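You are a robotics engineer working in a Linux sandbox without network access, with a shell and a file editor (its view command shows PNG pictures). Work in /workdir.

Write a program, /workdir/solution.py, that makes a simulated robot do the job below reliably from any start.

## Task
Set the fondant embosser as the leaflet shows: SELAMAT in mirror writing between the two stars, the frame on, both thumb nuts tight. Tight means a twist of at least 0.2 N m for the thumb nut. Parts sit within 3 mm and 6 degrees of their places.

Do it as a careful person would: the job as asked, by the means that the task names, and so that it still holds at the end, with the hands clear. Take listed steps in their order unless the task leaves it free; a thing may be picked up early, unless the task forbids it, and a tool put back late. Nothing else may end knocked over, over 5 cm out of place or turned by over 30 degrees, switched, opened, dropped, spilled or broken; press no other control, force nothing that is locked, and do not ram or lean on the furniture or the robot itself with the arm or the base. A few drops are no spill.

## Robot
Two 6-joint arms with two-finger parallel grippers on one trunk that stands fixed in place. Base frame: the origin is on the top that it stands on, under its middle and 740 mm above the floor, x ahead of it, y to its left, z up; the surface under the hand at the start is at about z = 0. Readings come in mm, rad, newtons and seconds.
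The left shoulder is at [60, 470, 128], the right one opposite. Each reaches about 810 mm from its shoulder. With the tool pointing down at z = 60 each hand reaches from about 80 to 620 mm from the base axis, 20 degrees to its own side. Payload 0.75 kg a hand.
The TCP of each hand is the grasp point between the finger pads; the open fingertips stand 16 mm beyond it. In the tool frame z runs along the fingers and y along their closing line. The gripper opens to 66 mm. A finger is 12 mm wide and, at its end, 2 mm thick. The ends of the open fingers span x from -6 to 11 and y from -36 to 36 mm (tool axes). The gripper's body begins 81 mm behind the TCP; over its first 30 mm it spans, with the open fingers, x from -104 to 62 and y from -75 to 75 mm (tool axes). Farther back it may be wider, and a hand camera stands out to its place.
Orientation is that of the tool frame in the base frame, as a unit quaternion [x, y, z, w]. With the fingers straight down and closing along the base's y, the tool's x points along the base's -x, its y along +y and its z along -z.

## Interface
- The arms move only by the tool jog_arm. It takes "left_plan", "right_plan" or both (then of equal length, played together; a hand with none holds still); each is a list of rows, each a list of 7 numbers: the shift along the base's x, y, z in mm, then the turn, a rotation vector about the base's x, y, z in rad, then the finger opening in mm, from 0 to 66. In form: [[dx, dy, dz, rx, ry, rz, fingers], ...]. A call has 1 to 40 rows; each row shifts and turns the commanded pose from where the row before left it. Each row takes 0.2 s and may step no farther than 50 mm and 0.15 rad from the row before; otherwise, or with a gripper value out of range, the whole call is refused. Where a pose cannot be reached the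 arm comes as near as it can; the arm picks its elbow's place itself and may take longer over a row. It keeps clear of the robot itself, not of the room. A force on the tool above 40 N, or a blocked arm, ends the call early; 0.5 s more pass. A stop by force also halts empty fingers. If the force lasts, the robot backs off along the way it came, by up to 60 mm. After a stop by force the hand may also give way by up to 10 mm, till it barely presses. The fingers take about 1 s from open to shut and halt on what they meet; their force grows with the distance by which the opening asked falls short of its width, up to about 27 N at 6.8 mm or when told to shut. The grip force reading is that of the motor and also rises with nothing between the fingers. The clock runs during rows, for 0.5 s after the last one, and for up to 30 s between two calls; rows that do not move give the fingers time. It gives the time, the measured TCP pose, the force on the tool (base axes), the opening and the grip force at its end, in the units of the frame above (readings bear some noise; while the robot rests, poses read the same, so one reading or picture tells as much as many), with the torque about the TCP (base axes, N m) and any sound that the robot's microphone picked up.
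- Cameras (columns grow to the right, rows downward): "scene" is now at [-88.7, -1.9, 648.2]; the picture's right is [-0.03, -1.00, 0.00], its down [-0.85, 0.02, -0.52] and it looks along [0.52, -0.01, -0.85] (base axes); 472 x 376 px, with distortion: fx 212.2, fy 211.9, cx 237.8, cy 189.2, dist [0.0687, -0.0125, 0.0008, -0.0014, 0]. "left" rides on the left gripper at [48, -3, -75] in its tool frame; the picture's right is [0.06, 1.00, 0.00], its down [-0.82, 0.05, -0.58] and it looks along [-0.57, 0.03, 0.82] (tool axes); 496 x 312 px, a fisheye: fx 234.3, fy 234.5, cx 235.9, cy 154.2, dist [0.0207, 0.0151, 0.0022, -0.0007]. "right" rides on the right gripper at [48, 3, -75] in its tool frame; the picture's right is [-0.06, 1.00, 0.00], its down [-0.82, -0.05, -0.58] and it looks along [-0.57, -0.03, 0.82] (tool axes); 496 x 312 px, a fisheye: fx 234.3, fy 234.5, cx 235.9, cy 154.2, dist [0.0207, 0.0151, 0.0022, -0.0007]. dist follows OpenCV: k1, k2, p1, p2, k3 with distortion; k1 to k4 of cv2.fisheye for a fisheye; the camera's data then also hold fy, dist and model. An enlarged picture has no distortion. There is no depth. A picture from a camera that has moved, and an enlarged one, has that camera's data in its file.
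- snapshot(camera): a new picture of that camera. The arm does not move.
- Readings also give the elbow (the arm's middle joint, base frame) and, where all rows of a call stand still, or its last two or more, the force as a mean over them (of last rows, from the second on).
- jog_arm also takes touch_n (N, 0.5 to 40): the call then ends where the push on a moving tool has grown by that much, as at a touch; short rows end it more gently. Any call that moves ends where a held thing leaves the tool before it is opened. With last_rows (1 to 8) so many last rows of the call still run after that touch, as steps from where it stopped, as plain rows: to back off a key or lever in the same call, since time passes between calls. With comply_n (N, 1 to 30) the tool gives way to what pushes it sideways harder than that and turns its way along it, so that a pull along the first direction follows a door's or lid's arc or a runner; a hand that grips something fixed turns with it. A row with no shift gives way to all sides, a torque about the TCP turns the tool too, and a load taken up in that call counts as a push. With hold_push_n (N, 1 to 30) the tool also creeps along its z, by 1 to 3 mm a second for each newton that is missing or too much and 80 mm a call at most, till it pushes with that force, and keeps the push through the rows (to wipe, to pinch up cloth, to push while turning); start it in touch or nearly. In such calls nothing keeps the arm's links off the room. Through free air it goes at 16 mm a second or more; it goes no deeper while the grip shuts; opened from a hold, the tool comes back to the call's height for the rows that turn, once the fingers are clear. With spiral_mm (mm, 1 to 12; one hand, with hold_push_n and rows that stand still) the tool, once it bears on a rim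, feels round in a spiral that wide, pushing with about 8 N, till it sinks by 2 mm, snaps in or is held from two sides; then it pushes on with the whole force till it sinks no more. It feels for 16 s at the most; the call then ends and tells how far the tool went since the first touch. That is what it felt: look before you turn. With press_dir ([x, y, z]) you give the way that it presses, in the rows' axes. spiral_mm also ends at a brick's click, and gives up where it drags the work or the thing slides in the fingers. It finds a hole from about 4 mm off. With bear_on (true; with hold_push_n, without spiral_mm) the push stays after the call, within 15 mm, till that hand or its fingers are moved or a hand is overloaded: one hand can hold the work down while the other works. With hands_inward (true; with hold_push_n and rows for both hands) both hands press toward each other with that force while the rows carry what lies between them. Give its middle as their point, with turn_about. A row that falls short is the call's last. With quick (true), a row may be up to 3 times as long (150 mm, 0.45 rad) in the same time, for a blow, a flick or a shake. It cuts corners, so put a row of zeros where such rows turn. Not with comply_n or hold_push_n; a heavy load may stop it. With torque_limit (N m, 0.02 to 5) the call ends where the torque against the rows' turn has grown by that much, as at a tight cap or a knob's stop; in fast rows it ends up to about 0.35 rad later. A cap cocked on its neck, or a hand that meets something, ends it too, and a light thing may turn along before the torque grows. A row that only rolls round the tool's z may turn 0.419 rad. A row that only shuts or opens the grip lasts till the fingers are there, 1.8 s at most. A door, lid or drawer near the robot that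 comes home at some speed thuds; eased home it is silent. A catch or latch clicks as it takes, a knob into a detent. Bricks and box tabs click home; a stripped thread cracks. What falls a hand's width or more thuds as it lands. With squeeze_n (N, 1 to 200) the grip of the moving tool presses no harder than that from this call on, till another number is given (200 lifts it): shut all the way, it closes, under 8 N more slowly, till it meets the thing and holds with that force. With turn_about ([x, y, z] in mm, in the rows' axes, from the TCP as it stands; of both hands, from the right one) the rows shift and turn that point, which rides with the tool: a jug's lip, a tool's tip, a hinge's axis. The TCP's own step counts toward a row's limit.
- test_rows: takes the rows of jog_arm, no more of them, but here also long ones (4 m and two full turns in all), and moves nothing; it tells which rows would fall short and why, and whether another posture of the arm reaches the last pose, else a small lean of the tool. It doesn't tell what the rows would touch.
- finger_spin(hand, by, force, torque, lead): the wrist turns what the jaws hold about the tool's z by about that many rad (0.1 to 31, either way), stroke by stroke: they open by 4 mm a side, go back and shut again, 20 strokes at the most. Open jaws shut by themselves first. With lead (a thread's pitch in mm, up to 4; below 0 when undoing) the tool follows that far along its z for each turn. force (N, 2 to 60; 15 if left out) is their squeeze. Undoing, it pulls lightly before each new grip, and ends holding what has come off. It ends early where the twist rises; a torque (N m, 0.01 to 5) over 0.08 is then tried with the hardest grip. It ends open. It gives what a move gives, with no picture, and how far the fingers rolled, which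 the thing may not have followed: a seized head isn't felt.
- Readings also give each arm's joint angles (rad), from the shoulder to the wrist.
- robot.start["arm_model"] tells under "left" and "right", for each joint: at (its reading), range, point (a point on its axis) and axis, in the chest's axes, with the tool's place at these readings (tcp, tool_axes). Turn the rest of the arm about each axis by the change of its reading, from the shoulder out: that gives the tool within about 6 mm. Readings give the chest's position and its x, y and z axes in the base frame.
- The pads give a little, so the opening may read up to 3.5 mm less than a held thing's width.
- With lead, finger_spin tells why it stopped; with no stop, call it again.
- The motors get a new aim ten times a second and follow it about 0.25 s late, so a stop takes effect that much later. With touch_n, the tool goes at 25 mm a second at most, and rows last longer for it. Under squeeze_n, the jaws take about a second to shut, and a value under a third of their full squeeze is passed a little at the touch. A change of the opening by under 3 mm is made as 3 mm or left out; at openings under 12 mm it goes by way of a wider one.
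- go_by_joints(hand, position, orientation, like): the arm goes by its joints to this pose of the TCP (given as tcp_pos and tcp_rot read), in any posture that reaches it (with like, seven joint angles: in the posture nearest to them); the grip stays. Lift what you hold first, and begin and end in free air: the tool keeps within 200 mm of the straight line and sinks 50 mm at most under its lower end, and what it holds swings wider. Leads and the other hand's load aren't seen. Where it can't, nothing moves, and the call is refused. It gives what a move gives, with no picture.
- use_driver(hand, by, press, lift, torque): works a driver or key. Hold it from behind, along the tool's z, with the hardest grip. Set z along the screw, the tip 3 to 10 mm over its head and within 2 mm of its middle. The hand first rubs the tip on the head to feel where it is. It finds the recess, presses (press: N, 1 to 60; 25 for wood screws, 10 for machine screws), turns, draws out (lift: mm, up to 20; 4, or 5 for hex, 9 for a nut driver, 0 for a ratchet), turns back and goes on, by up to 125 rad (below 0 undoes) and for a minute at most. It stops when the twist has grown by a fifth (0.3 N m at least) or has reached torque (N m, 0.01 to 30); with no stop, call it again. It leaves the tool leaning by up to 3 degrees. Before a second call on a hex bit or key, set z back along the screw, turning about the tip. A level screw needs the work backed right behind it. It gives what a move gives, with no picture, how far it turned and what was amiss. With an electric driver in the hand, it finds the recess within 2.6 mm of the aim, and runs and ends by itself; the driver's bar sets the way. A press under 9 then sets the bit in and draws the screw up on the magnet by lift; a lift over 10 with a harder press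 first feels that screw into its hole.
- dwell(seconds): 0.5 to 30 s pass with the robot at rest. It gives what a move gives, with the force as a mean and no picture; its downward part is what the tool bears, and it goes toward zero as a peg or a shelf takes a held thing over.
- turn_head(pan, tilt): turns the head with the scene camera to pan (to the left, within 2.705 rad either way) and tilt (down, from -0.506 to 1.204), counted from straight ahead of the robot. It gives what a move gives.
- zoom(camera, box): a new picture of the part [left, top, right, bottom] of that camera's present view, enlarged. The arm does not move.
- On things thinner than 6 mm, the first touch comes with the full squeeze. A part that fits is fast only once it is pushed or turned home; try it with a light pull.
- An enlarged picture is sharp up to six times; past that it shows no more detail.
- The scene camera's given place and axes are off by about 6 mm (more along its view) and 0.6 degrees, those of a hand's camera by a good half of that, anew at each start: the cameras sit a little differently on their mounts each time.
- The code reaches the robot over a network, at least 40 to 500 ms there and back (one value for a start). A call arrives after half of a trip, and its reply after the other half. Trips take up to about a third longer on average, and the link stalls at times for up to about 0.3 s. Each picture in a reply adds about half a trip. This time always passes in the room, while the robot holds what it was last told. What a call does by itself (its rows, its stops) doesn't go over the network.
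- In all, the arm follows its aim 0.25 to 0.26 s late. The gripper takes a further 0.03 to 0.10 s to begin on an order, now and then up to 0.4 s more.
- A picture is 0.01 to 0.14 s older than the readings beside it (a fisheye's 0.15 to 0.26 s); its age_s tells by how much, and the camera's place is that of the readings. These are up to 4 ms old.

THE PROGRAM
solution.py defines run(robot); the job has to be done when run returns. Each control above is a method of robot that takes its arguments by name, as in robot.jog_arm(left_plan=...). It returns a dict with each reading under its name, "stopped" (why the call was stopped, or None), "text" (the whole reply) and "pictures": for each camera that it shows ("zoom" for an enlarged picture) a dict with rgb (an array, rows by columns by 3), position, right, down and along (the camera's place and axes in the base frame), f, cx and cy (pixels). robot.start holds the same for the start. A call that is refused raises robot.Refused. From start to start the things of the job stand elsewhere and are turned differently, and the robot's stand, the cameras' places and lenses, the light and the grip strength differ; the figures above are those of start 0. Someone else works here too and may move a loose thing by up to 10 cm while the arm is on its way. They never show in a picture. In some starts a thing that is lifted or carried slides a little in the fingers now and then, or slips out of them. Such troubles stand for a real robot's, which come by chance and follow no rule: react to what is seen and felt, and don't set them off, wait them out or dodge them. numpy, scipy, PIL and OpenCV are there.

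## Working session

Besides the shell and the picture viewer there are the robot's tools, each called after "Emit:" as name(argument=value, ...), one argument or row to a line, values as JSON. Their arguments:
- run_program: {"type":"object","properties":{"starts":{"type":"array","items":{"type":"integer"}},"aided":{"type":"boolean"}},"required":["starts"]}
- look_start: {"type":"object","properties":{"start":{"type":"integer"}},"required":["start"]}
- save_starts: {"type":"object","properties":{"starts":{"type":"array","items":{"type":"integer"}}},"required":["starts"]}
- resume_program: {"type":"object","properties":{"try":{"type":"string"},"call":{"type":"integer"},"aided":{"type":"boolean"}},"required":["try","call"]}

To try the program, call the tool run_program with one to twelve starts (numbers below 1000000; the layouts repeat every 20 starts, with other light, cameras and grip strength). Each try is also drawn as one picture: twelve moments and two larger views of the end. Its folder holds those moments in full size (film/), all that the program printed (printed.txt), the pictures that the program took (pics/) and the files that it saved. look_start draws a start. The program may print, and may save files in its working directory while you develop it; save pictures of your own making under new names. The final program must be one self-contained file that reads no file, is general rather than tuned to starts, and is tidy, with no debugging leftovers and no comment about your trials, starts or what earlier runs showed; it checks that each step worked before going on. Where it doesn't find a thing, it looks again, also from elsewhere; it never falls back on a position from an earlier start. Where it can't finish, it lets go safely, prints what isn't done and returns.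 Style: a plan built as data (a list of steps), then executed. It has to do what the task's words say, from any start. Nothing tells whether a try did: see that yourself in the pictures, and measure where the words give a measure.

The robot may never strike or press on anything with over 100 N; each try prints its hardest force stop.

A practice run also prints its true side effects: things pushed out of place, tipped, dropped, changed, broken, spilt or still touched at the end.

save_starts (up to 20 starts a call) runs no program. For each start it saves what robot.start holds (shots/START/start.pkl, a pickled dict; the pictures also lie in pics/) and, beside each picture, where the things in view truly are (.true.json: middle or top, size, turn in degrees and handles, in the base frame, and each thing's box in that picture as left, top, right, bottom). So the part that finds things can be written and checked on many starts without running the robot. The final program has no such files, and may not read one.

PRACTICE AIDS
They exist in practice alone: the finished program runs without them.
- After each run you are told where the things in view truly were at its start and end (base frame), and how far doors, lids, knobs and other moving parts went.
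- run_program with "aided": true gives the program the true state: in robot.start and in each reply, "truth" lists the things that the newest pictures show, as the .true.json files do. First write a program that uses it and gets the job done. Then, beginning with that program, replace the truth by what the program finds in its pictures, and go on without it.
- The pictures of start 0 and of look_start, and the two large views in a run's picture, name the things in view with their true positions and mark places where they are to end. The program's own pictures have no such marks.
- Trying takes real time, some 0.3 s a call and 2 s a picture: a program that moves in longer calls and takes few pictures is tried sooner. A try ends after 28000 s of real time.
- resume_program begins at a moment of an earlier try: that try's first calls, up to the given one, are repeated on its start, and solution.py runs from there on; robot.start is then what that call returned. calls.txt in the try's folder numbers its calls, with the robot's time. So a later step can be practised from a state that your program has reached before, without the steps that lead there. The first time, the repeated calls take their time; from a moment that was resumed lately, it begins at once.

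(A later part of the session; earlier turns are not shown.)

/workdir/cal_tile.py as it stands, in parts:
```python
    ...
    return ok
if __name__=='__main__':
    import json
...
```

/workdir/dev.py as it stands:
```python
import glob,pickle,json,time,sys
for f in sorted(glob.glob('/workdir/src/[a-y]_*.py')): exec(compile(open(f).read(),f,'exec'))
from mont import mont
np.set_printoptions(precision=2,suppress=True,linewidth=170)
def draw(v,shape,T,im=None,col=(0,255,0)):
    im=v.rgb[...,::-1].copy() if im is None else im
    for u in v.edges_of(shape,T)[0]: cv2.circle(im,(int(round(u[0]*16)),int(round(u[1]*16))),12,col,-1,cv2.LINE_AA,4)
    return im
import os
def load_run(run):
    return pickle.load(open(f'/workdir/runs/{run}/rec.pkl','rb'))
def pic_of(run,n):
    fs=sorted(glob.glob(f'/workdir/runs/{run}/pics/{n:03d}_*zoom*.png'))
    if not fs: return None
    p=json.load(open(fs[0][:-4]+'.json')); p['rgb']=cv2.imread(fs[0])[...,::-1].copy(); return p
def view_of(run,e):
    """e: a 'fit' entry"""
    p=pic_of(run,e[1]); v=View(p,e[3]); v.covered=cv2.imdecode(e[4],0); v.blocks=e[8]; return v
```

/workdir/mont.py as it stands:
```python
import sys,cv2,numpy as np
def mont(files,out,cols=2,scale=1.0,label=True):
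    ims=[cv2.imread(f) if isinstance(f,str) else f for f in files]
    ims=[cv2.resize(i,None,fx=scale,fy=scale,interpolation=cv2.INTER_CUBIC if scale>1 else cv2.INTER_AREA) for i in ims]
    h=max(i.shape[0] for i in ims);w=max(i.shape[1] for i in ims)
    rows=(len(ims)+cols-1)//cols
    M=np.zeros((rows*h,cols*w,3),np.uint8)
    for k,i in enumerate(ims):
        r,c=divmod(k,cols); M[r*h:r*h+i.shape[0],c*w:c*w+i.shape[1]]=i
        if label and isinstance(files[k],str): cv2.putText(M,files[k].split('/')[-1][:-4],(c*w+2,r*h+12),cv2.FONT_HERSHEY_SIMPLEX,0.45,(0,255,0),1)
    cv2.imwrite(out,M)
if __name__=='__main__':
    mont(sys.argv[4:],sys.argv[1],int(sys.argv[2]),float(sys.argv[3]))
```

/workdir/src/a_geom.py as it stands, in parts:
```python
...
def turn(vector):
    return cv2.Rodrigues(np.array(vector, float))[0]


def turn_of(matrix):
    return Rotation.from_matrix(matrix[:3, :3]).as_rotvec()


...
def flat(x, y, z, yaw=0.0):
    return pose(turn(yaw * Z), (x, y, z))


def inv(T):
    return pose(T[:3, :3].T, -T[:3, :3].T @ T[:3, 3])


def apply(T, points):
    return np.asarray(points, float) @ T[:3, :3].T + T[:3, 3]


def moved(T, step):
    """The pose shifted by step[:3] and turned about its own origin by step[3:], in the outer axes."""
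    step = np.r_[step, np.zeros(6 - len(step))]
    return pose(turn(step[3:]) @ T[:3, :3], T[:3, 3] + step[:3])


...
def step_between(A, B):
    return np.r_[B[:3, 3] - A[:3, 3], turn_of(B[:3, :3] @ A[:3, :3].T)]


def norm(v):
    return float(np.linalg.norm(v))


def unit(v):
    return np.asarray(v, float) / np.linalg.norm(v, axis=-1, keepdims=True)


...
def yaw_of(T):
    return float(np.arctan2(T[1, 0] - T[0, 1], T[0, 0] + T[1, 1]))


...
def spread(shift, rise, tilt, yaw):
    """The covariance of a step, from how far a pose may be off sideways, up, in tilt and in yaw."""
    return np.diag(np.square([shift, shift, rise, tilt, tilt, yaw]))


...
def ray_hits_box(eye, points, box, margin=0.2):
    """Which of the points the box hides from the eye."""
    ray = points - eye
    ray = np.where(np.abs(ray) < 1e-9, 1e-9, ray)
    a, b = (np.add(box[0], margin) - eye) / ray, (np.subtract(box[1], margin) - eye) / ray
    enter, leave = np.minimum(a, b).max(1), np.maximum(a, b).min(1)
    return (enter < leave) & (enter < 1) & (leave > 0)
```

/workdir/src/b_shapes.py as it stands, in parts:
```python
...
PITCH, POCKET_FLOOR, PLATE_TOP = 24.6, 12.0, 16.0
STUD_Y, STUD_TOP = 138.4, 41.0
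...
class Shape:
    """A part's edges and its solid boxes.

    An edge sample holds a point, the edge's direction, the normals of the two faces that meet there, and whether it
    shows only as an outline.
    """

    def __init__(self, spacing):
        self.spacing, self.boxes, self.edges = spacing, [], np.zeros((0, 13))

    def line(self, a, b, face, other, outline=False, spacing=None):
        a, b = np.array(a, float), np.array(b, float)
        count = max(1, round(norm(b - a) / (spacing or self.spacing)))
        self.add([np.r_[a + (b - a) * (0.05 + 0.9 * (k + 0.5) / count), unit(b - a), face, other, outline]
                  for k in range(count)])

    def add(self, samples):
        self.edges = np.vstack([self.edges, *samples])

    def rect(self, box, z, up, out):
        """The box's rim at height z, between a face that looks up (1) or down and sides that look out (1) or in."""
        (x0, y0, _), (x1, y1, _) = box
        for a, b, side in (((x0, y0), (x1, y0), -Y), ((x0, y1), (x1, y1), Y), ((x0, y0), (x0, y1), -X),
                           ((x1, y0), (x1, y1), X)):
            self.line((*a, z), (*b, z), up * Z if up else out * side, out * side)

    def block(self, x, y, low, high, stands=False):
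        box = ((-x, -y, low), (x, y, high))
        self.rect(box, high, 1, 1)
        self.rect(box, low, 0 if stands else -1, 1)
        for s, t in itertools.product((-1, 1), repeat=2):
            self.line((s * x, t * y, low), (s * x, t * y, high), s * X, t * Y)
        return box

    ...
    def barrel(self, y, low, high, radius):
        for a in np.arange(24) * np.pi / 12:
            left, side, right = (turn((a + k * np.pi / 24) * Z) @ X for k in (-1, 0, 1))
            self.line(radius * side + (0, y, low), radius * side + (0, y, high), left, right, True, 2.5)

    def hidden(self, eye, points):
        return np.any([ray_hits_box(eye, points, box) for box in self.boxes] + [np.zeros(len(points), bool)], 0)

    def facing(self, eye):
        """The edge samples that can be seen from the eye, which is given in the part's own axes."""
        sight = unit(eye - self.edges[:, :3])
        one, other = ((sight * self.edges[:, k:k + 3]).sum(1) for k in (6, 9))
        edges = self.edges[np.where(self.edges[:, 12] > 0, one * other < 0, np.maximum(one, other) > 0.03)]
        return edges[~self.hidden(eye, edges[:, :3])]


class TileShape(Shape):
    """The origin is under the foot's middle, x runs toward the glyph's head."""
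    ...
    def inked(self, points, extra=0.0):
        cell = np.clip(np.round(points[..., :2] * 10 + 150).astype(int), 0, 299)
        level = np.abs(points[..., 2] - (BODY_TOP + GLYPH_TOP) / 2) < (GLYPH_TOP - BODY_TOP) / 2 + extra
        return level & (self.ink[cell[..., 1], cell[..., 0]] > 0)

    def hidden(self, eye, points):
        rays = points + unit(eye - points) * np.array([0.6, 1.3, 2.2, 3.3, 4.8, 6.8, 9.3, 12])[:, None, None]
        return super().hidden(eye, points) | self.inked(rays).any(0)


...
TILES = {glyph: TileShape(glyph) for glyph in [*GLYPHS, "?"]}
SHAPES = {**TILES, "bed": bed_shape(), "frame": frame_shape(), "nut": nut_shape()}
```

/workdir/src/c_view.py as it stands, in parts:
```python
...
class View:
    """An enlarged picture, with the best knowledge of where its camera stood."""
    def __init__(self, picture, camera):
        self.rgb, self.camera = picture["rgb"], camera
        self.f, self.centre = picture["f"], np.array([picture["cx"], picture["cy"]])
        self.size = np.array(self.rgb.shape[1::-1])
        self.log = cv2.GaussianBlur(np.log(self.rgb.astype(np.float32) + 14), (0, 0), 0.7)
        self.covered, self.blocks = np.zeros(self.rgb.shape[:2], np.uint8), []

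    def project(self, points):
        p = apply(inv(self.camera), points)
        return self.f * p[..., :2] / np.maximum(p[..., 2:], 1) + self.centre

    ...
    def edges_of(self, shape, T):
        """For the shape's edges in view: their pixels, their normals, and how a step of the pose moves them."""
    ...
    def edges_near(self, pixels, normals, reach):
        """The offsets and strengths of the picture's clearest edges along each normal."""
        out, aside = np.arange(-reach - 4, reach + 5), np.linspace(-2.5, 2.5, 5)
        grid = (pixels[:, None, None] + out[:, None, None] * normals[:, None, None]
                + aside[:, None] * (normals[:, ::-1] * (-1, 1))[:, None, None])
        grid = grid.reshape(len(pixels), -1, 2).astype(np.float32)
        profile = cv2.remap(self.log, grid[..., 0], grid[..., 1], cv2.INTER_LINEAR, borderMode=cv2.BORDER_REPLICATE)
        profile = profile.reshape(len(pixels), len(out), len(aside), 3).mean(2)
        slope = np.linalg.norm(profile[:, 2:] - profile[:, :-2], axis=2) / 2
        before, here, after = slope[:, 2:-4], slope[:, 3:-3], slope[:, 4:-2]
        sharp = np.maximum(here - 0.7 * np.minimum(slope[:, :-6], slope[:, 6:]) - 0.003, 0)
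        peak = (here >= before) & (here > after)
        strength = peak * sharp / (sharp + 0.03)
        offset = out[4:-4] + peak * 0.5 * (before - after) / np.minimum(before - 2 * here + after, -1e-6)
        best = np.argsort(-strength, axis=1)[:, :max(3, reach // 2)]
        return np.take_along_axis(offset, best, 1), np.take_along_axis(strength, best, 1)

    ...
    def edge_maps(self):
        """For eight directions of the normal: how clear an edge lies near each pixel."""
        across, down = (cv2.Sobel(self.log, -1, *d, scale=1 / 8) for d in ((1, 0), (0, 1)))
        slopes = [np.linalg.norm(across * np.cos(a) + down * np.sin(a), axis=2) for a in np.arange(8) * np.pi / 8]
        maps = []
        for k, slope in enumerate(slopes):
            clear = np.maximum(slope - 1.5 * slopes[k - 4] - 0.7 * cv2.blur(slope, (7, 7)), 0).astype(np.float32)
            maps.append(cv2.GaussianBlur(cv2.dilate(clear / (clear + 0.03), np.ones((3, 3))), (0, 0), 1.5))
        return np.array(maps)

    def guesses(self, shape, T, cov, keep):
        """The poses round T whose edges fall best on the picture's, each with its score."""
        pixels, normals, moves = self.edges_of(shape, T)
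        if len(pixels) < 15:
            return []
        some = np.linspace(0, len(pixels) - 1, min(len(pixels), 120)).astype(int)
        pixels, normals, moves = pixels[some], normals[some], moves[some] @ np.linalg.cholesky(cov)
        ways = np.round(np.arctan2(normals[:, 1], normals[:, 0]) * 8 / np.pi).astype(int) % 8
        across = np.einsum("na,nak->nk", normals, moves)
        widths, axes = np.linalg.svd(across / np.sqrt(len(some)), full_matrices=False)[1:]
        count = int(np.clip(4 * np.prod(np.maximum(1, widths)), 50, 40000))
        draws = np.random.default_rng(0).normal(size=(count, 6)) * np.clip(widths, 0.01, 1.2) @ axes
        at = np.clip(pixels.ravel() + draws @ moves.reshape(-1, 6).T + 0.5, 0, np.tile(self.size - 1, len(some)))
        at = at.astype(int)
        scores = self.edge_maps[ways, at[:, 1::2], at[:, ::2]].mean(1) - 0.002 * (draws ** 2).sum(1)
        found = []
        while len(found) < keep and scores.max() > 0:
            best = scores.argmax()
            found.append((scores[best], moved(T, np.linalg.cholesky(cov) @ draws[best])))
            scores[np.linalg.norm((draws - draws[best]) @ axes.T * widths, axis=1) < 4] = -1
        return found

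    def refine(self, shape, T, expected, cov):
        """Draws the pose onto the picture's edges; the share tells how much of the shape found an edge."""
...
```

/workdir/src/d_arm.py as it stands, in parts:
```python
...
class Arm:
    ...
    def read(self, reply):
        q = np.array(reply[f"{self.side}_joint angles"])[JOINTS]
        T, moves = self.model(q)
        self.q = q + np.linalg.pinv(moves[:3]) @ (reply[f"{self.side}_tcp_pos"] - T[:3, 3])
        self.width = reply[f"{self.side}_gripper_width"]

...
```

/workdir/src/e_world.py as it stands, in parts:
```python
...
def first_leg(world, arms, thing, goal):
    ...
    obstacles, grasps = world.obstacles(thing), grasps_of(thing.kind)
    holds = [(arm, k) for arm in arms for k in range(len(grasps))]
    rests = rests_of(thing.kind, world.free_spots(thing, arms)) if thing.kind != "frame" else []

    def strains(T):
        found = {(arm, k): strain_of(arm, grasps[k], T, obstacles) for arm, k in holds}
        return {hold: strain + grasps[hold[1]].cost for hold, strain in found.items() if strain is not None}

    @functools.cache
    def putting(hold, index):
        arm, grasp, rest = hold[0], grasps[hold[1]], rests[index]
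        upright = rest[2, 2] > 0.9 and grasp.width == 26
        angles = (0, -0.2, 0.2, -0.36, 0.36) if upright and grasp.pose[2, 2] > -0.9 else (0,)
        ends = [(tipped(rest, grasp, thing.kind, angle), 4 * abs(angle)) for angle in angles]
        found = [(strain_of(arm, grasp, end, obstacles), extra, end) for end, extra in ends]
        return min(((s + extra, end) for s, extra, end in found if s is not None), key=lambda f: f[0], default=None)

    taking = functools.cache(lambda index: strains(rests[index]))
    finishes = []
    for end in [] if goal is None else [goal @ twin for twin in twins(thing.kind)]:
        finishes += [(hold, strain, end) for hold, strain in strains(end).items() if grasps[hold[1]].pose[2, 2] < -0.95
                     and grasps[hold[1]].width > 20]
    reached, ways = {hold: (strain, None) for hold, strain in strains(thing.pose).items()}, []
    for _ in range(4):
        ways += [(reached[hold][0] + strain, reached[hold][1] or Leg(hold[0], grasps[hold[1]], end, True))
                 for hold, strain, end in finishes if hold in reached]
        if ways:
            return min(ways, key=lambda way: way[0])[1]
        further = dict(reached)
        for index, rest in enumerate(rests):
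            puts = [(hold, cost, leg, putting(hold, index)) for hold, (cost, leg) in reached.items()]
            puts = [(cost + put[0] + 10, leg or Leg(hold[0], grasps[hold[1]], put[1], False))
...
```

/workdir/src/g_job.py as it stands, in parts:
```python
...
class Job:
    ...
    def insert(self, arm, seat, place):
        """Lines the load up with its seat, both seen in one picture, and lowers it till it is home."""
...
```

```bash
cd /workdir && head -12 runs/012_start0/calls.txt; cat runs/012_start0/pics/007_zoom.json | tr -d '\n ' | cut -c1-600; echo; ls runs/012_start0/pics | grep png | tr '\n' ' ' | cut -c1-900; python3 - <<'EOF'
from dev import *
R=load_run('012_start0')
print([ (e[1],e[2]) for e in R if e[0]=='fit'][:24])
EOF
```

```text
1 3.2 s jog_arm
2 6.9 s jog_arm
3 7.0 s snapshot
4 11.7 s jog_arm
5 11.8 s zoom
6 12.2 s zoom
7 17.9 s jog_arm
8 18.0 s zoom
9 23.3 s jog_arm
10 23.5 s zoom
11 32.4 s jog_arm
12 33.4 s jog_arm
{"position":[304.3,129.2,267.0],"right":[0.9978,0.0596,-0.0293],"down":[0.0659,-0.8353,0.5459],"along":[0.008,-0.5466,-0.8373],"f":358.4,"cx":247.5,"cy":336.5,"age_s":0.222}

000_left.png 000_right.png 000_scene.png 004_scene.png 006_zoom.png 007_zoom.png 011_zoom.png 014_zoom.png 018_zoom.png 022_zoom.png 023_zoom.png 026_zoom.png 029_zoom.png 033_zoom.png 037_zoom.png 040_zoom.png 049_zoom.png 051_zoom.png 063_zoom.png 066_zoom.png 068_zoom.png 072_zoom.png 075_zoom.png 085_zoom.png 087_zoom.png 099_zoom.png 101_zoom.png 105_zoom.png 107_zoom.png 118_zoom.png 120_zoom.png 130_zoom.png 140_zoom.png 150_zoom.png 160_zoom.png 162_zoom.png 166_zoom.png 168_zoom.png 179_zoom.png 181_zoom.png 191_zoom.png 196_zoom.png 198_zoom.png 200_zoom.png 202_zoom.png 204_zoom.png 206_zoom.png 208_zoom.png 211_zoom.png 213_zoom.png 215_zoom.png 217_zoom.png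 219_zoom.png 221_zoom.png 226_scene.png 228_zoom.png 230_zoom.png 239_zoom.png 241_zoom.png 244_zoom.png 254_zoom.png 256_zoom.png 258_zoom.png 260_zoom.png 262_zoom.png 264_zoom.png 267_zoom.png 269_zoom.png 271_zoom.png
[(5, 'tips'), (6, 'bed'), (8, 'bed'), (10, 'bed'), (13, 'bed'), (16, 'tips'), (17, 'bed'), (19, 'bed'), (21, 'bed'), (24, 'bed'), (27, '*'), (29, '*'), (36, '*'), (36, 'bed'), (38, '*'), (38, 'bed'), (48, '*'), (48, 'bed'), (50, '*'), (50, 'bed'), (52, '*'), (52, 'bed'), (55, 'T'), (57, 'T')]
```

```bash
cd /workdir && python3 - <<'EOF'
s=open('dev.py').read()
i=s.index('def pic_of')
s=s[:i]+'''@functools.cache
def _pics(run):
    ns=[e[1] for e in load_run(run) if e[0]=='call' and e[2]=='zoom']
    fs=sorted(glob.glob(f'/workdir/runs/{run}/pics/*_zoom.png'),key=lambda f:int(os.path.basename(f).split('_')[0]))
    return dict(zip(ns,fs))
def pic_of(run,n):
    f=_pics(run)[n]; p=json.load(open(f[:-4]+'.json')); p['rgb']=cv2.imread(f)[...,::-1].copy(); return p
def view_of(run,e):
    """e: a 'fit' entry"""
    p=pic_of(run,e[1]); v=View(p,e[3]); v.covered=cv2.imdecode(e[4],0); v.blocks=e[8]; return v
def big(v,items,box=None,k=3):
    im=cv2.resize(v.rgb[...,::-1],None,fx=k,fy=k,interpolation=cv2.INTER_CUBIC)
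    for (shape,T,col) in items:
        for u in v.edges_of(shape,T)[0]: cv2.circle(im,(int(round(((u[0]+.5)*k-.5)*16)),int(round(((u[1]+.5)*k-.5)*16))),18,col,-1,cv2.LINE_AA,4)
    return im if box is None else im[box[1]*k:box[3]*k,box[0]*k:box[2]*k]
'''
open('dev.py','w').write(s)
EOF
cat > tmp/u1.py <<'EOF'
import sys; sys.path.insert(0,'/workdir')
from dev import *
run='012_start0'; R=load_run(run)
ims=[]
for n in (165,225):
    es=[e for e in R if e[0]=='fit' and e[1]==n]
    v=view_of(run,es[1]); v.covered[:]=0; v.blocks=[]
    c=v.project(es[0][7][0][:3,3]+[0,0,12]).astype(int)
    box=(max(c[0]-110,0),max(c[1]-110,0),c[0]+110,c[1]+110)
    ims.append(big(v,[],box)); ims.append(big(v,[(SHAPES[es[0][2]],es[0][7][0],(0,255,0)),(SHAPES['bed'],es[1][7][0],(0,0,255))],box))
mont(ims,'tmp/a.png',2,1)
EOF
python3 tmp/u1.py
```

```text
(no output)
```

View /workdir/tmp/a.png

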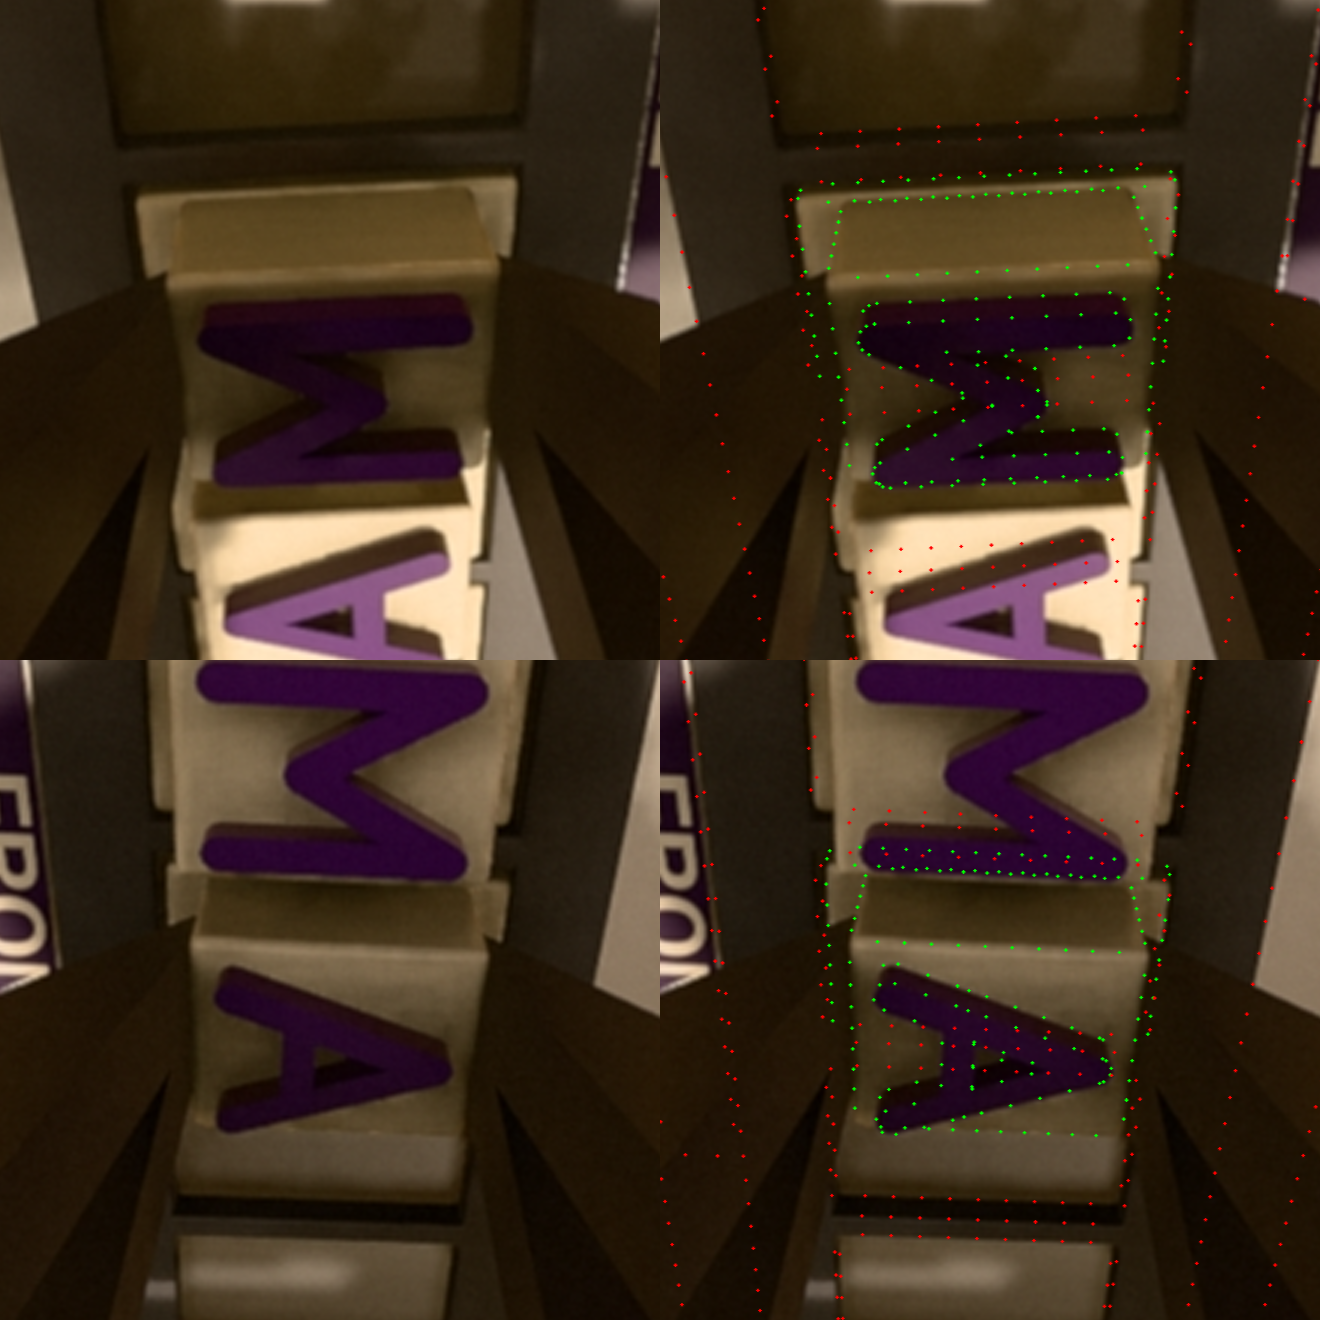

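```bash
cd /workdir && python3 - <<'EOF'
s=open('src/c_view.py').read()
s=s.replace('''        self.log = cv2.GaussianBlur(np.log(self.rgb.astype(np.float32) + 14), (0, 0), 0.7)
''','''        self.image = cv2.GaussianBlur(self.rgb.astype(np.float32) + 14, (0, 0), 0.7)
''')
s=s.replace('''        profile = cv2.remap(self.log, grid[..., 0], grid[..., 1], cv2.INTER_LINEAR, borderMode=cv2.BORDER_REPLICATE)
        profile = profile.reshape(len(pixels), len(out), len(aside), 3).mean(2)
        slope = np.linalg.norm(profile[:, 2:] - profile[:, :-2], axis=2) / 2
        before, here, after = slope[:, 2:-4], slope[:, 3:-3], slope[:, 4:-2]
        sharp = np.maximum(here - 0.7 * np.minimum(slope[:, :-6], slope[:, 6:]) - 0.003, 0)
''','''        profile = cv2.remap(self.image, grid[..., 0], grid[..., 1], cv2.INTER_LINEAR, borderMode=cv2.BORDER_REPLICATE)
        profile = profile.reshape(len(pixels), len(out), len(aside), 3).mean(2)
        profile /= profile.mean(1, keepdims=True)
        slope = np.linalg.norm(profile[:, 2:] - profile[:, :-2], axis=2) / 2
        before, here, after = slope[:, 2:-4], slope[:, 3:-3], slope[:, 4:-2]
        sharp = (here - 0.7 * np.minimum(slope[:, :-6], slope[:, 6:])) / profile[:, 4:-4].mean(2)
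        sharp = np.maximum(sharp - 0.003, 0)
''')
s=s.replace("cv2.Sobel(self.log, -1, *d, scale=1 / 8)","cv2.Sobel(np.log(self.image), -1, *d, scale=1 / 8)")
open('src/c_view.py','w').write(s)
s=open('src/b_shapes.py').read()
s=s.replace('''    An edge sample holds a point, the edge's direction, the normals of the two faces that meet there, and whether it
    shows only as an outline.
    """

    def __init__(self, spacing):
        self.spacing, self.boxes, self.edges = spacing, [], np.zeros((0, 13))
''','''    An edge sample holds a point, the edge's direction, the normals of the two faces that meet there, whether it
    shows only as an outline, and the radius with which it is rounded.
    """

    def __init__(self, spacing, rounding=0.0):
        self.spacing, self.rounding, self.boxes, self.edges = spacing, rounding, [], np.zeros((0, 14))
''')
s=s.replace('''        self.edges = np.vstack([self.edges, *samples])
''','''        self.edges = np.vstack([self.edges, *(np.r_[s, self.rounding * (s[6:9] @ s[9:12] < 0.5)] for s in samples)])
''')
s=s.replace('''        edges = self.edges[np.where(self.edges[:, 12] > 0, one * other < 0, np.maximum(one, other) > 0.03)]
        return edges[~self.hidden(eye, edges[:, :3])]
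''','''        edges, parts = self.edges.copy(), np.where(one * other < 0, np.abs([other, one]), 1)[..., None]
        bulge = unit(parts[0] * edges[:, 6:9] + parts[1] * edges[:, 9:12])
        edges[:, :3] += edges[:, 13:] * (bulge - edges[:, 6:9] - edges[:, 9:12])
        shown = np.where(edges[:, 12] > 0, one * other < 0, np.maximum(one, other) > 0.03)
        shown[shown] = ~self.hidden(eye, self.edges[shown, :3])
        return edges[shown]
''')
open('src/b_shapes.py','w').write(s)
EOF
for r in 009_start0 009_start4 011_start0 011_start2 012_start0 012_start2; do echo $r; ls runs/$r | tr '\n' ' '; grep -c SEATED runs/$r/notes.txt; done; grep -n "SEATED\|TROUBLE\|STEP" runs/012_start2/notes.txt; cat runs/009_start4/notes.txt | head -30
```

```text
009_start0
calls.txt film film.png notes.txt pics printed.txt rec.pkl solution.py 0
009_start4
calls.txt film film.png notes.txt pics printed.txt rec.pkl solution.py 0
011_start0
calls.txt film film.png notes.txt pics printed.txt rec.pkl solution.py 0
011_start2
calls.txt film film.png notes.txt pics printed.txt rec.pkl solution.py 0
012_start0
calls.txt film film.png notes.txt pics printed.txt rec.pkl solution.py 5
012_start2
calls.txt film film.png notes.txt pics printed.txt rec.pkl solution.py 2
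1:STEP survey None 0 0
3:STEP calibrate left 3 7.2
9:STEP calibrate right 13 34.6
15:STEP seat tile * in pocket 1 24 67.4
71:TROUBLE tile * in pocket 1 doesn't go home
73:STEP seat tile T in pocket 2 76 153.2
110:  SEATED [ 0.07  0.7   1.72  0.35 -0.46  0.28]
111:STEP seat tile A in pocket 3 113 211.9
151:  SEATED [-0.43  1.3   1.14  0.68 -0.67  0.32]
152:STEP seat tile M in pocket 4 153 278.6
222:TROUBLE tile M in pocket 4 doesn't go home
224:STEP seat tile M in pocket 4 311 553.3
225:TROUBLE found no part for tile M in pocket 4
tips right 0.86 [ 1.77 -2.48 -5.73 -0.02 -0.01  0.04]
bed 4 0.83 [-2.29 -2.75  2.9   2.05  1.97  0.26]
bed 6 0.84 [ 0.14  1.24 -1.31 -0.74  0.12  0.06]
bed 8 0.83 [ 0.3  -0.73 -0.83 -0.06 -0.09  0.02]
bed 10 0.81 [-0.21 -0.31 -0.32  0.31 -0.26  0.04]
tile M 12 0.76 [-0.37 -0.41  2.41 -0.57 -0.03 -0.39]
  at [-4.29 -1.09  2.27 -0.39  0.21 -0.05]
tile M 18 0.77 [-0.33 -0.01 -0.17 -0.43  0.07  0.01]
  at [-0.07 -1.25 -4.24  0.01 -0.17  0.03]
width 33.0
held 24 0.77 [ 0.32 -1.   -3.03  0.51 -0.07  0.08]
bed 24 0.81 [ 0.05 -0.21 -0.52  0.03  0.12 -0.04]
   rel [-2.17 -0.65 32.31  1.56  2.84  0.7 ]
  at [ 1.78  1.76  1.04  0.56  0.03 -0.62]
held 30 0.76 [-0.12 -0.46  0.68  0.13  0.1   0.13]
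bed 30 0.81 [-0.17  0.11 -0.86  0.02  0.1   0.02]
   rel [ 1.41  1.75 15.11  0.69  0.16 -0.44]
  at [ 2.5  -2.25  0.07 -0.28  0.   -0.15]
held 36 0.79 [-0.25  0.1  -0.83 -0.28  0.07 -0.06]
bed 36 0.82 [ 0.03 -0.08 -0.33 -0.01  0.    0.01]
   rel [ 2.39 -2.41  6.5  -0.59 -0.02 -0.2 ]
  at [-0.94  3.25 -0.8   0.53 -0.36  0.58]
held 42 0.78 [ 0.49  0.35  0.07 -0.13 -0.   -0.04]
bed 42 0.81 [-0.26 -0.22 -0.49 -0.    0.08 -0.  ]
   rel [-0.51  3.66  6.19  0.41 -0.31  0.54]
  at [ 0.61  2.27  0.71  0.41 -0.31  0.21]
held 48 0.79 [-0.37 -0.2   0.09  0.03  0.04 -0.06]
bed 48 0.81 [ 0.1   0.02 -0.55 -0.01  0.03 -0.  ]
   rel [ 0.64  2.39  6.69  0.43 -0.31  0.14]
  down 4.5 [-0.05 -1.17  4.82 -0.29  0.26 -0.34]
```

```bash
cd /workdir && cat > cal2.py <<'EOF'
"""bundle calibration of bed+tile dims from views where the tile is truly seated"""
from dev import *
q0=dict(fx=17,fy=10,fz=5,bx=13,by=10,bz=21,gz=24.5,r=1.36,ro=0.6,gs=1.0,
        X=40,Yb=160,rb=1.0,px=28,py=155.5,pz=16,kx=17.8,ky=10.8,rp=0.1,kz=12,fr=0.6)
nm=list(q0)
def mk_tile(q,g):
    t=TileShape.__new__(TileShape); Shape.__init__(t,2.5,q['fr'])
    b0=t.block(q['fx'],q['fy'],0,q['fz']); t.rounding=q['ro']; b1=t.block(q['bx'],q['by'],q['fz'],q['bz']); t.rounding=0
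    t.boxes=TILES[g].boxes; t.ink=TILES[g].ink; t.bounds=TILES[g].bounds
    for a,b in TILES[g].strokes:
        n=2+round(norm(b-a)/3); a,b=a*q['gs'],b*q['gs']
        along=unit(np.r_[b-a,0]); side=np.cross(Z,along)
        rim=[(p,s*side) for p in np.linspace(a,b,n) for s in(-1,1)]
        rim+=[(p,turn(u*Z)@along*s) for p,s in((a,-1),(b,1)) for u in(-.6,.6)]
        t.add([np.r_[np.r_[p,z]+q['r']*out,np.cross(Z,out),face,out,0] for p,out in rim for z,face in((q['gz'],Z),(q['bz'],out))])
    return t
def mk_bed(q):
    bed=Shape(4.0,q['rb']); bed.boxes=SHAPES['bed'].boxes
    bed.rect(((-q['X'],-q['Yb'],0),(q['X'],q['Yb'],0)),12,1,1); bed.rounding=q['rp']
    bed.block(q['px'],q['py'],12,q['pz'],True); bed.rounding=0
    bed.rect(((-38.5,-30,0),(-29.8,30,0)),12,1,1); bed.rounding=q['rp']
    for y in np.arange(-4,5)*PITCH:
        pk=((-q['kx'],y-q['ky'],0),(q['kx'],y+q['ky'],0)); bed.rect(pk,q['pz'],1,-1); bed.rect(pk,q['kz'],0,-1)
    for y in(-STUD_Y,STUD_Y): bed.barrel(y,18,40,3.0)
    return bed
def pts(shape,eye):
    e=shape.edges; s=unit(eye-e[:,:3]); one,other=((s*e[:,k:k+3]).sum(1) for k in(6,9))
    parts=np.where(one*other<0,np.abs([other,one]),1)[...,None]
    P=e[:,:3]+e[:,13:]*(unit(parts[0]*e[:,6:9]+parts[1]*e[:,9:12])-e[:,6:9]-e[:,9:12])
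    return P,np.where(e[:,12]>0,one*other<0,np.maximum(one,other)>0.03)
_line=Shape.line
COUNTS={}
def system(v,shapes,T,R,s,ink=False):
    sh=shapes[0]; eye=apply(inv(T),v.camera[:3,3]); P,ok=pts(sh,eye)
    ok&=~sh.hidden(eye,sh.edges[:,:3])
    if ink: ok&=~sh.inked(sh.edges[:,:3],0.1)
    W=apply(T,P); px=v.project(W); cell=np.clip(px,0,v.size-1).astype(int)
    ok&=(px>4).all(1)&(px<v.size-5).all(1)&(v.covered[cell[:,1],cell[:,0]]==0)
    for place,box in v.blocks: ok&=~ray_hits_box(apply(inv(place),v.camera[:3,3]),apply(inv(place),W),box,-0.5)
    W,px,e=W[ok],px[ok],sh.edges[ok]
    bs=np.stack([v.project(W+0.01*a)-px for a in(X,Y,Z)],2)/0.01
    al=unit((bs@(e[:,3:6]@T[:3,:3].T)[...,None])[...,0]+1e-9); n=np.c_[al[:,1],-al[:,0]]
    G=np.einsum('na,nak->nk',n,bs); Jm=np.c_[G,np.cross(W-T[:3,3],G)]
    Jp=np.stack([((((pts(d,eye)[0]-P)[ok]/1e-4)@T[:3,:3].T)*G).sum(1) for d in shapes[1:]],1)
    off,st=v.edges_near(px,n,R); w=st*np.exp(-off**2/(2*s*s)); w/=w.sum(1,keepdims=True)+0.15
    return Jp,Jm,w.sum(1),(w*off).sum(1),(w*off**2).sum()/w.sum(),w.sum(1).mean()
def collect(runs,held=True):
    items=[]
    for run in runs:
        R=load_run(run); fits=[e for e in R if e[0]=='fit']; last={}
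        calls={e[1]:e for e in R if e[0]=='call'}
        for a,b in zip(fits,fits[1:]):
            if a[1]==b[1] and a[2] in TILES and b[2]=='bed':
                rel=inv(b[7][0])@a[7][0]; k=round(rel[1,3]/PITCH)
                c=[calls[n][4] for n in range(a[1],0,-1) if n in calls and calls[n][2]=='jog_arm'][0]
                if rel[2,3]<POCKET_FLOOR+2.6 and abs(rel[0,3])<2 and a[7][1]>0.6:
                    last.setdefault(k,[]).append([view_of(run,a),view_of(run,b),a[2],b[7][0],rel,(run,a[1])])
        for k,l in last.items(): items+=l[-2:] if held else l[-1:]
    return items
def solve(items,free,q):
    q=dict(q); nf=len(free)
    for it in items: it[4]=flat(it[4][0,3],it[4][1,3],12,yaw_of(it[4]))
    for R,s in((6,2.5),(5,1.5),(4,1.2),(4,1),(4,0.8),(4,0.8),(4,0.8),(4,0.8)):
        qs=[q]+[{**q,k:q[k]+1e-4} for k in free]
        beds=[mk_bed(x) for x in qs]; tiles={g:[mk_tile(x,g) for x in qs] for g in {i[2] for i in items}}
        N=nf+12*len(items); H=np.zeros((N,N)); g=np.zeros(N); st=[]
        for a,(vt,vb,k,B,rel,_) in enumerate(items):
            T=B@rel; ib=nf+12*a+np.arange(6); it_=ib+6
            Jp,Jm,W,wo,r1,s1=system(vb,beds,B,R,s); J=np.c_[Jp,Jm]; ix=np.r_[np.arange(nf),ib]
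            H[np.ix_(ix,ix)]+=(J.T*W)@J; g[ix]+=J.T@wo
            Jp,Jm,W,wo,r2,s2=system(vt,tiles[k],T,R,s,True)
            A=np.eye(6); A[:3,3:]=np.cross(np.eye(3),T[:3,3]-B[:3,3]).T
            J=np.c_[Jp,Jm@A,Jm]; ix=np.r_[np.arange(nf),ib,it_]
            H[np.ix_(ix,ix)]+=(J.T*W)@J; g[ix]+=J.T@wo
            pr=1/np.array([.8,.8,.05,.002,.002,.05])**2; H[it_,it_]+=pr
            g[it_]+=pr*step_between(T,B@flat(0,round(rel[1,3]/PITCH)*PITCH,12,yaw_of(rel)))
            H[ib,ib]+=1/np.array([5,5,5,.05,.05,.05])**2; st.append((r1**.5,s1,r2**.5,s2))
        sd=np.array([0.02 if k=='gs' else 0.5 for k in free]); H[np.arange(nf),np.arange(nf)]+=1/sd**2
        g[:nf]+=np.array([q0[k]-q[k] for k in free])/sd**2
        x=np.linalg.solve(H,g)
        for j,k in enumerate(free): q[k]+=x[j]
        for a,it in enumerate(items):
            xb,xt=x[nf+12*a:nf+12*a+6],x[nf+12*a+6:nf+12*a+12]
            it[4]=inv(it[3])@moved(it[3]@it[4],xt); it[3]=moved(it[3],xb)
    return q,np.sqrt(np.diag(np.linalg.inv(H))[:nf]),np.array(st)
if __name__=='__main__':
    def line(self,a,b,face,other,outline=False,spacing=None):
        a,b=np.array(a,float),np.array(b,float); L=norm(b-a); sp=spacing or self.spacing
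        ref=min((2,4,5,8.7,16,20,21.6,22,26,34,35.6,56,60,80,311,320),key=lambda r:abs(r-L))
        _line(self,a,b,face,other,outline,L/max(1,round(ref/sp)))
    Shape.line=line
    items=collect(sys.argv[1:]); print(len(items))
    free=[k for k in nm if k not in()]
    q,sd,st=solve(items,free,q0)
    print({k:(round(q[k],2),round(s,2)) for k,s in zip(free,sd.tolist())}); print(st.mean(0))
    for it in items: print(it[5],it[2],np.round([it[4][0,3],it[4][1,3]-round(it[4][1,3]/PITCH)*PITCH,it[4][2,3]-12,np.degrees(yaw_of(it[4]))],2))
EOF
python3 cal2.py 012_start0 012_start2 2>&1 | sed 's/np.float64//g'
```

```text
20
{'fx': ((16.78), 0.06), 'fy': ((10.08), 0.08), 'fz': ((5.89), 0.13), 'bx': ((12.9), 0.04), 'by': ((10.45), 0.05), 'bz': ((21.82), 0.13), 'gz': ((25.37), 0.12), 'r': ((1.4), 0.01), 'ro': ((1.79), 0.16), 'gs': ((1.0), 0.0), 'X': ((39.69), 0.11), 'Yb': ((159.78), 0.09), 'rb': ((1.14), 0.34), 'px': ((28.19), 0.02), 'py': ((155.51), 0.08), 'pz': ((16.3), 0.09), 'kx': ((17.69), 0.02), 'ky': ((10.63), 0.02), 'rp': ((0.73), 0.07), 'kz': ((12.09), 0.09), 'fr': ((0.13), 0.32)}
[0.53 0.8  0.63 0.7 ]
('012_start0', 50) * [-0.42 -0.27 -0.   -0.11]
('012_start0', 52) * [-0.37  0.44  0.    0.22]
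('012_start0', 77) T [-0.23 -0.76  0.01 -1.1 ]
('012_start0', 79) T [-0.26 -1.05  0.01 -0.42]
('012_start0', 131) A [ 0.28  1.32  0.01 -0.55]
('012_start0', 133) A [0.45 0.53 0.   0.18]
('012_start0', 185) M [-0.23  0.14  0.   -0.54]
('012_start0', 187) M [-0.25  0.15  0.01 -0.41]
('012_start0', 235) A [ 0.16 -0.18 -0.   -0.41]
('012_start0', 237) A [ 0.51 -0.12  0.01 -0.03]
('012_start0', 261) L [-0.3   0.09 -0.   -0.48]
('012_start0', 263) L [-0.36 -1.02 -0.02 -0.08]
('012_start0', 314) E [ 0.31 -0.75  0.01 -0.53]
('012_start0', 316) E [ 0.3  -0.75  0.   -0.47]
('012_start2', 70) * [ 0.23  0.35 -0.   -2.23]
('012_start2', 72) * [ 0.47 -0.02  0.02 -0.09]
('012_start2', 111) T [-0.36  0.27 -0.01 -0.17]
('012_start2', 113) T [-0.29  0.3   0.    0.04]
('012_start2', 151) A [-0.54  0.53 -0.01 -0.04]
('012_start2', 153) A [-0.53  0.74 -0.01  0.08]
```

```bash
cd /workdir && python3 - <<'EOF'
import json,pickle
t=json.load(open('shots/0/pics/000_scene.true.json'))
for k,v in t.items():
    if k!='things': print(k,v)
for x in t['things'][7:]: print(x)
from dev import *
R=load_run('012_start0')
c=[e for e in R if e[0]=='call' and e[4].get('truth')]
for x in c[-1][4]['truth']: print(x)
EOF
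```

```text
time_s 0.0
{'name': 'letter s tile', 'centre': [366.0, 272.0, 26.0], 'size': [20.0, 34.0, 24.0], 'yaw': 110.0, 'tilt': 0, 'foot_top_z': [14.0, 39.0], 'box': [152, 169, 162, 180]}
{'name': 'star tile', 'centre': [368.0, -285.0, 26.0], 'size': [20.0, 34.0, 24.0], 'yaw': -92.0, 'tilt': 0, 'foot_top_z': [14.0, 39.0], 'box': [307, 165, 315, 175]}
{'name': 'clamp frame', 'centre': [425.0, -35.0, 28.0], 'size': [310.0, 52.0, 8.0], 'yaw': -90.0, 'tilt': 0, 'foot_top_z': [24.0, 32.0], 'box': [200, 152, 284, 166]}
{'name': 'thumb nut', 'centre': [425.0, -245.0, 24.0], 'size': [27.0, 27.0, 20.0], 'yaw': 180.0, 'tilt': 0, 'foot_top_z': [14.0, 34.0], 'box': [294, 153, 302, 161]}
{'name': 'thumb nut', 'centre': [425.0, -310.0, 24.0], 'size': [27.0, 27.0, 20.0], 'yaw': 180.0, 'tilt': 0, 'foot_top_z': [14.0, 34.0], 'box': [311, 152, 319, 160]}
{'name': 'embosser bed', 'centre': [305.0, -35.0, 34.0], 'size': [320.0, 80.0, 41.0], 'yaw': -90.0, 'tilt': 0, 'foot_top_z': [14.0, 55.0], 'box': [197, 175, 291, 199]}
{'name': 'embosser work board', 'centre': [325.0, -35.0, 12.0], 'size': [840.0, 300.0, 24.0], 'yaw': -90.0, 'tilt': 0, 'foot_top_z': [0.0, 24.0], 'box': [111, 148, 377, 228]}
{'name': 'fondant embosser leaflet', 'centre': [642.0, -19.0, 133.0], 'size': [420.0, 193.0, 265.0], 'yaw': -89.0, 'tilt': 0, 'foot_top_z': [0.0, 265.0], 'box': [172, 49, 290, 142]}
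{'name': 'star tile', 'centre': [305.0, 63.0, 38.0], 'size': [20.0, 34.0, 24.0], 'yaw': -90.0, 'tilt': 0, 'foot_top_z': [26.0, 51.0]}
{'name': 'letter t tile', 'centre': [305.0, 38.0, 38.0], 'size': [20.0, 34.0, 24.0], 'yaw': -90.0, 'tilt': 0, 'foot_top_z': [26.0, 51.0]}
{'name': 'letter a tile', 'centre': [306.0, -36.0, 38.0], 'size': [20.0, 34.0, 24.0], 'yaw': -90.0, 'tilt': 0, 'foot_top_z': [26.0, 51.0]}
{'name': 'letter m tile', 'centre': [305.0, -10.0, 38.0], 'size': [20.0, 34.0, 24.0], 'yaw': -90.0, 'tilt': 0, 'foot_top_z': [26.0, 51.0]}
{'name': 'letter a tile', 'centre': [305.0, 14.0, 38.0], 'size': [20.0, 34.0, 24.0], 'yaw': -90.0, 'tilt': 0, 'foot_top_z': [26.0, 51.0]}
{'name': 'letter l tile', 'centre': [305.0, -60.0, 38.0], 'size': [20.0, 34.0, 24.0], 'yaw': -90.0, 'tilt': 0, 'foot_top_z': [26.0, 51.0]}
{'name': 'letter e tile', 'centre': [304.0, -84.0, 38.0], 'size': [20.0, 34.0, 24.0], 'yaw': -90.0, 'tilt': 0, 'foot_top_z': [26.0, 51.0]}
{'name': 'letter s tile', 'centre': [220.0, -3.0, 26.0], 'size': [20.0, 34.0, 24.0], 'yaw': 0.0, 'tilt': 0, 'foot_top_z': [14.0, 39.0]}
{'name': 'star tile', 'centre': [368.0, -285.0, 26.0], 'size': [20.0, 34.0, 24.0], 'yaw': -92.0, 'tilt': 0, 'foot_top_z': [14.0, 39.0]}
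{'name': 'clamp frame', 'centre': [425.0, -35.0, 28.0], 'size': [310.0, 52.0, 8.0], 'yaw': -90.0, 'tilt': 0, 'foot_top_z': [24.0, 32.0]}
{'name': 'thumb nut', 'centre': [425.0, -245.0, 24.0], 'size': [27.0, 27.0, 20.0], 'yaw': 180.0, 'tilt': 0, 'foot_top_z': [14.0, 34.0]}
{'name': 'thumb nut', 'centre': [425.0, -310.0, 24.0], 'size': [27.0, 27.0, 20.0], 'yaw': 180.0, 'tilt': 0, 'foot_top_z': [14.0, 34.0]}
```

```bash
cd /workdir && python3 - <<'EOF'
s=open('cal2.py').read()
s=s.replace("kz=12,fr=0.6)","kz=12,fr=0.6,pitch=24.6,bzl=12,ty=0.0,tx=0.0)")
s=s.replace("np.arange(-4,5)*PITCH:\n        pk","np.arange(-4,5)*q['pitch']:\n        pk")
s=s.replace("    free=[k for k in nm if k not in()]\n    q,sd,st=solve(items,free,q0)\n    print({k:(round(q[k],2),round(s,2)) for k,s in zip(free,sd.tolist())}); print(st.mean(0))\n    for it in items:",
"""    for fixed in (('gz','bzl','tx','ty'),('gz','bzl','tx','ty','pitch'),('gz','bzl','tx','ty','pitch','Yb','fx','bx')):
        free=[k for k in nm if k not in fixed]
        q,sd,st=solve(items,free,q0)
        print(' '.join(f'{k}={q[k]:.2f}({s:.2f})' for k,s in zip(free,sd.tolist()))); print(st.mean(0).round(3).tolist())
    for it in items[:0]:""")
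open('cal2.py','w').write(s)
EOF
python3 cal2.py 012_start0 012_start2 2>&1 | sed 's/np.float64//g'
```

```text
20
fx=16.84(0.06) fy=10.17(0.08) fz=5.07(0.09) bx=13.01(0.03) by=10.55(0.05) bz=20.93(0.05) r=1.40(0.01) ro=1.80(0.16) gs=1.01(0.00) X=39.63(0.11) Yb=159.62(0.11) rb=1.12(0.34) px=28.14(0.03) py=155.35(0.10) pz=16.33(0.09) kx=17.66(0.02) ky=10.61(0.02) rp=0.73(0.07) kz=12.12(0.10) fr=-0.27(0.31) pitch=24.52(0.02)
[0.523, 0.803, 0.616, 0.72]
fx=17.54(0.05) fy=9.90(0.07) fz=3.58(0.08) bx=13.10(0.03) by=10.54(0.05) bz=20.81(0.05) r=1.40(0.01) ro=1.89(0.16) gs=1.01(0.00) X=39.70(0.11) Yb=159.81(0.09) rb=1.14(0.34) px=28.21(0.02) py=155.53(0.08) pz=16.26(0.09) kx=17.72(0.02) ky=10.66(0.02) rp=0.70(0.07) kz=12.04(0.09) fr=2.10(0.27)
[0.536, 0.802, 0.598, 0.76]
fy=9.38(0.09) fz=4.82(0.10) by=10.49(0.03) bz=20.83(0.04) r=1.40(0.01) ro=1.58(0.11) gs=1.01(0.00) X=39.80(0.10) rb=1.51(0.31) px=28.23(0.02) py=155.68(0.05) pz=16.14(0.08) kx=17.72(0.02) ky=10.65(0.02) rp=0.73(0.07) kz=11.93(0.09) fr=0.14(0.17)
[0.525, 0.804, 0.569, 0.773]
```

```bash
cd /workdir && python3 - <<'EOF'
s=open('cal2.py').read()
i=s.index("    for fixed in (")
s=s[:i]+"""    base=('gz','bzl','tx','ty','pitch','Yb','fx','bx')
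    for fixed in (base,base+('fy',),base+('fy','by')):
        free=[k for k in nm if k not in fixed]
        q,sd,st=solve(items,free,q0)
        print(' '.join(f'{k}={q[k]:.2f}({s:.2f})' for k,s in zip(free,sd.tolist()))); print(st.mean(0).round(3).tolist())
        out=[]; bed=mk_bed(q)
        for vt,vb,k,B,rel,w in items:
            t=mk_tile(q,k); t.edges=t.edges[~t.inked(t.edges[:,:3],0.1)]
            fb=vb.refine(bed,B,B,spread(3,3,.03,.03)); ft=vt.refine(t,B@rel,B@rel,spread(2,2,.06,.02))
            r=inv(fb.pose)@ft.pose; out.append([r[0,3],r[1,3]-round(r[1,3]/PITCH)*PITCH,r[2,3]-12,*np.degrees(turn_of(r)[:2]),fb.share,ft.share])
        out=np.array(out); print('mean',out.mean(0),'sd',out.std(0)); print(out[:,2])
    ims=[]
    for vt,vb,k,B,rel,w in items[1::5]:
        t=mk_tile(q,k); t.edges=t.edges[~t.inked(t.edges[:,:3],0.1)]
        c=vt.project((B@rel)[:3,3]+[0,0,15]).astype(int); box=(max(c[0]-85,0),max(c[1]-85,0),c[0]+85,c[1]+85)
        ims.append(big(vt,[(t,B@rel,(0,255,0))],box,4))
    mont(ims,'tmp/a.png',2,1)
"""
open('cal2.py','w').write(s)
EOF
python3 cal2.py 012_start0 012_start2 2>&1 | sed 's/np.float64//g'
```

```text
20
fy=10.36(0.05) fz=5.09(0.09) by=10.54(0.03) bz=20.92(0.05) r=1.41(0.01) ro=1.70(0.11) gs=1.01(0.00) X=39.80(0.10) rb=1.52(0.31) px=28.21(0.02) py=155.67(0.05) pz=16.20(0.08) kx=17.71(0.02) ky=10.64(0.02) rp=0.73(0.07) kz=11.99(0.09) fr=0.50(0.16)
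[0.525, 0.804, 0.623, 0.722]
mean [-0.07 -0.03  0.01  0.33  0.11  0.81  0.76] sd [0.41 0.53 0.3  1.03 0.59 0.03 0.04]
[-0.31 -0.11  0.53  0.21  0.26 -0.09  0.39  0.42 -0.3   0.02 -0.16 -0.44 -0.17 -0.24  0.31  0.29 -0.35  0.46 -0.23 -0.27]
fz=4.16(0.07) by=10.49(0.03) bz=20.82(0.04) r=1.40(0.01) ro=1.66(0.11) gs=1.01(0.00) X=39.75(0.10) rb=1.52(0.31) px=28.19(0.02) py=155.66(0.05) pz=16.12(0.08) kx=17.73(0.02) ky=10.67(0.02) rp=0.64(0.07) kz=11.89(0.09) fr=0.62(0.10)
[0.545, 0.8, 0.625, 0.742]
mean [-0.12  0.05  0.13  0.34  0.2   0.8   0.77] sd [0.4  0.61 0.3  1.37 0.59 0.03 0.03]
[ 0.57  0.33  0.66  0.25  0.28 -0.03  0.48  0.48 -0.2  -0.13 -0.13 -0.08 -0.32 -0.3   0.4   0.42 -0.03  0.27 -0.24 -0.02]
fz=4.01(0.07) bz=20.18(0.05) r=1.42(0.01) ro=0.22(0.06) gs=1.02(0.00) X=39.75(0.09) rb=1.32(0.30) px=28.19(0.02) py=155.65(0.05) pz=16.17(0.08) kx=17.76(0.02) ky=10.72(0.02) rp=0.50(0.07) kz=11.93(0.09) fr=0.72(0.10)
[0.558, 0.799, 0.633, 0.729]
mean [-0.1  -0.16  0.09 -0.1   0.14  0.8   0.75] sd [0.36 0.77 0.26 1.24 0.57 0.03 0.04]
[-0.36  0.14  0.16  0.2   0.38 -0.09  0.11  0.1  -0.2  -0.29 -0.18  0.31  0.35  0.41  0.69  0.24 -0.12  0.11 -0.11 -0.04]
```

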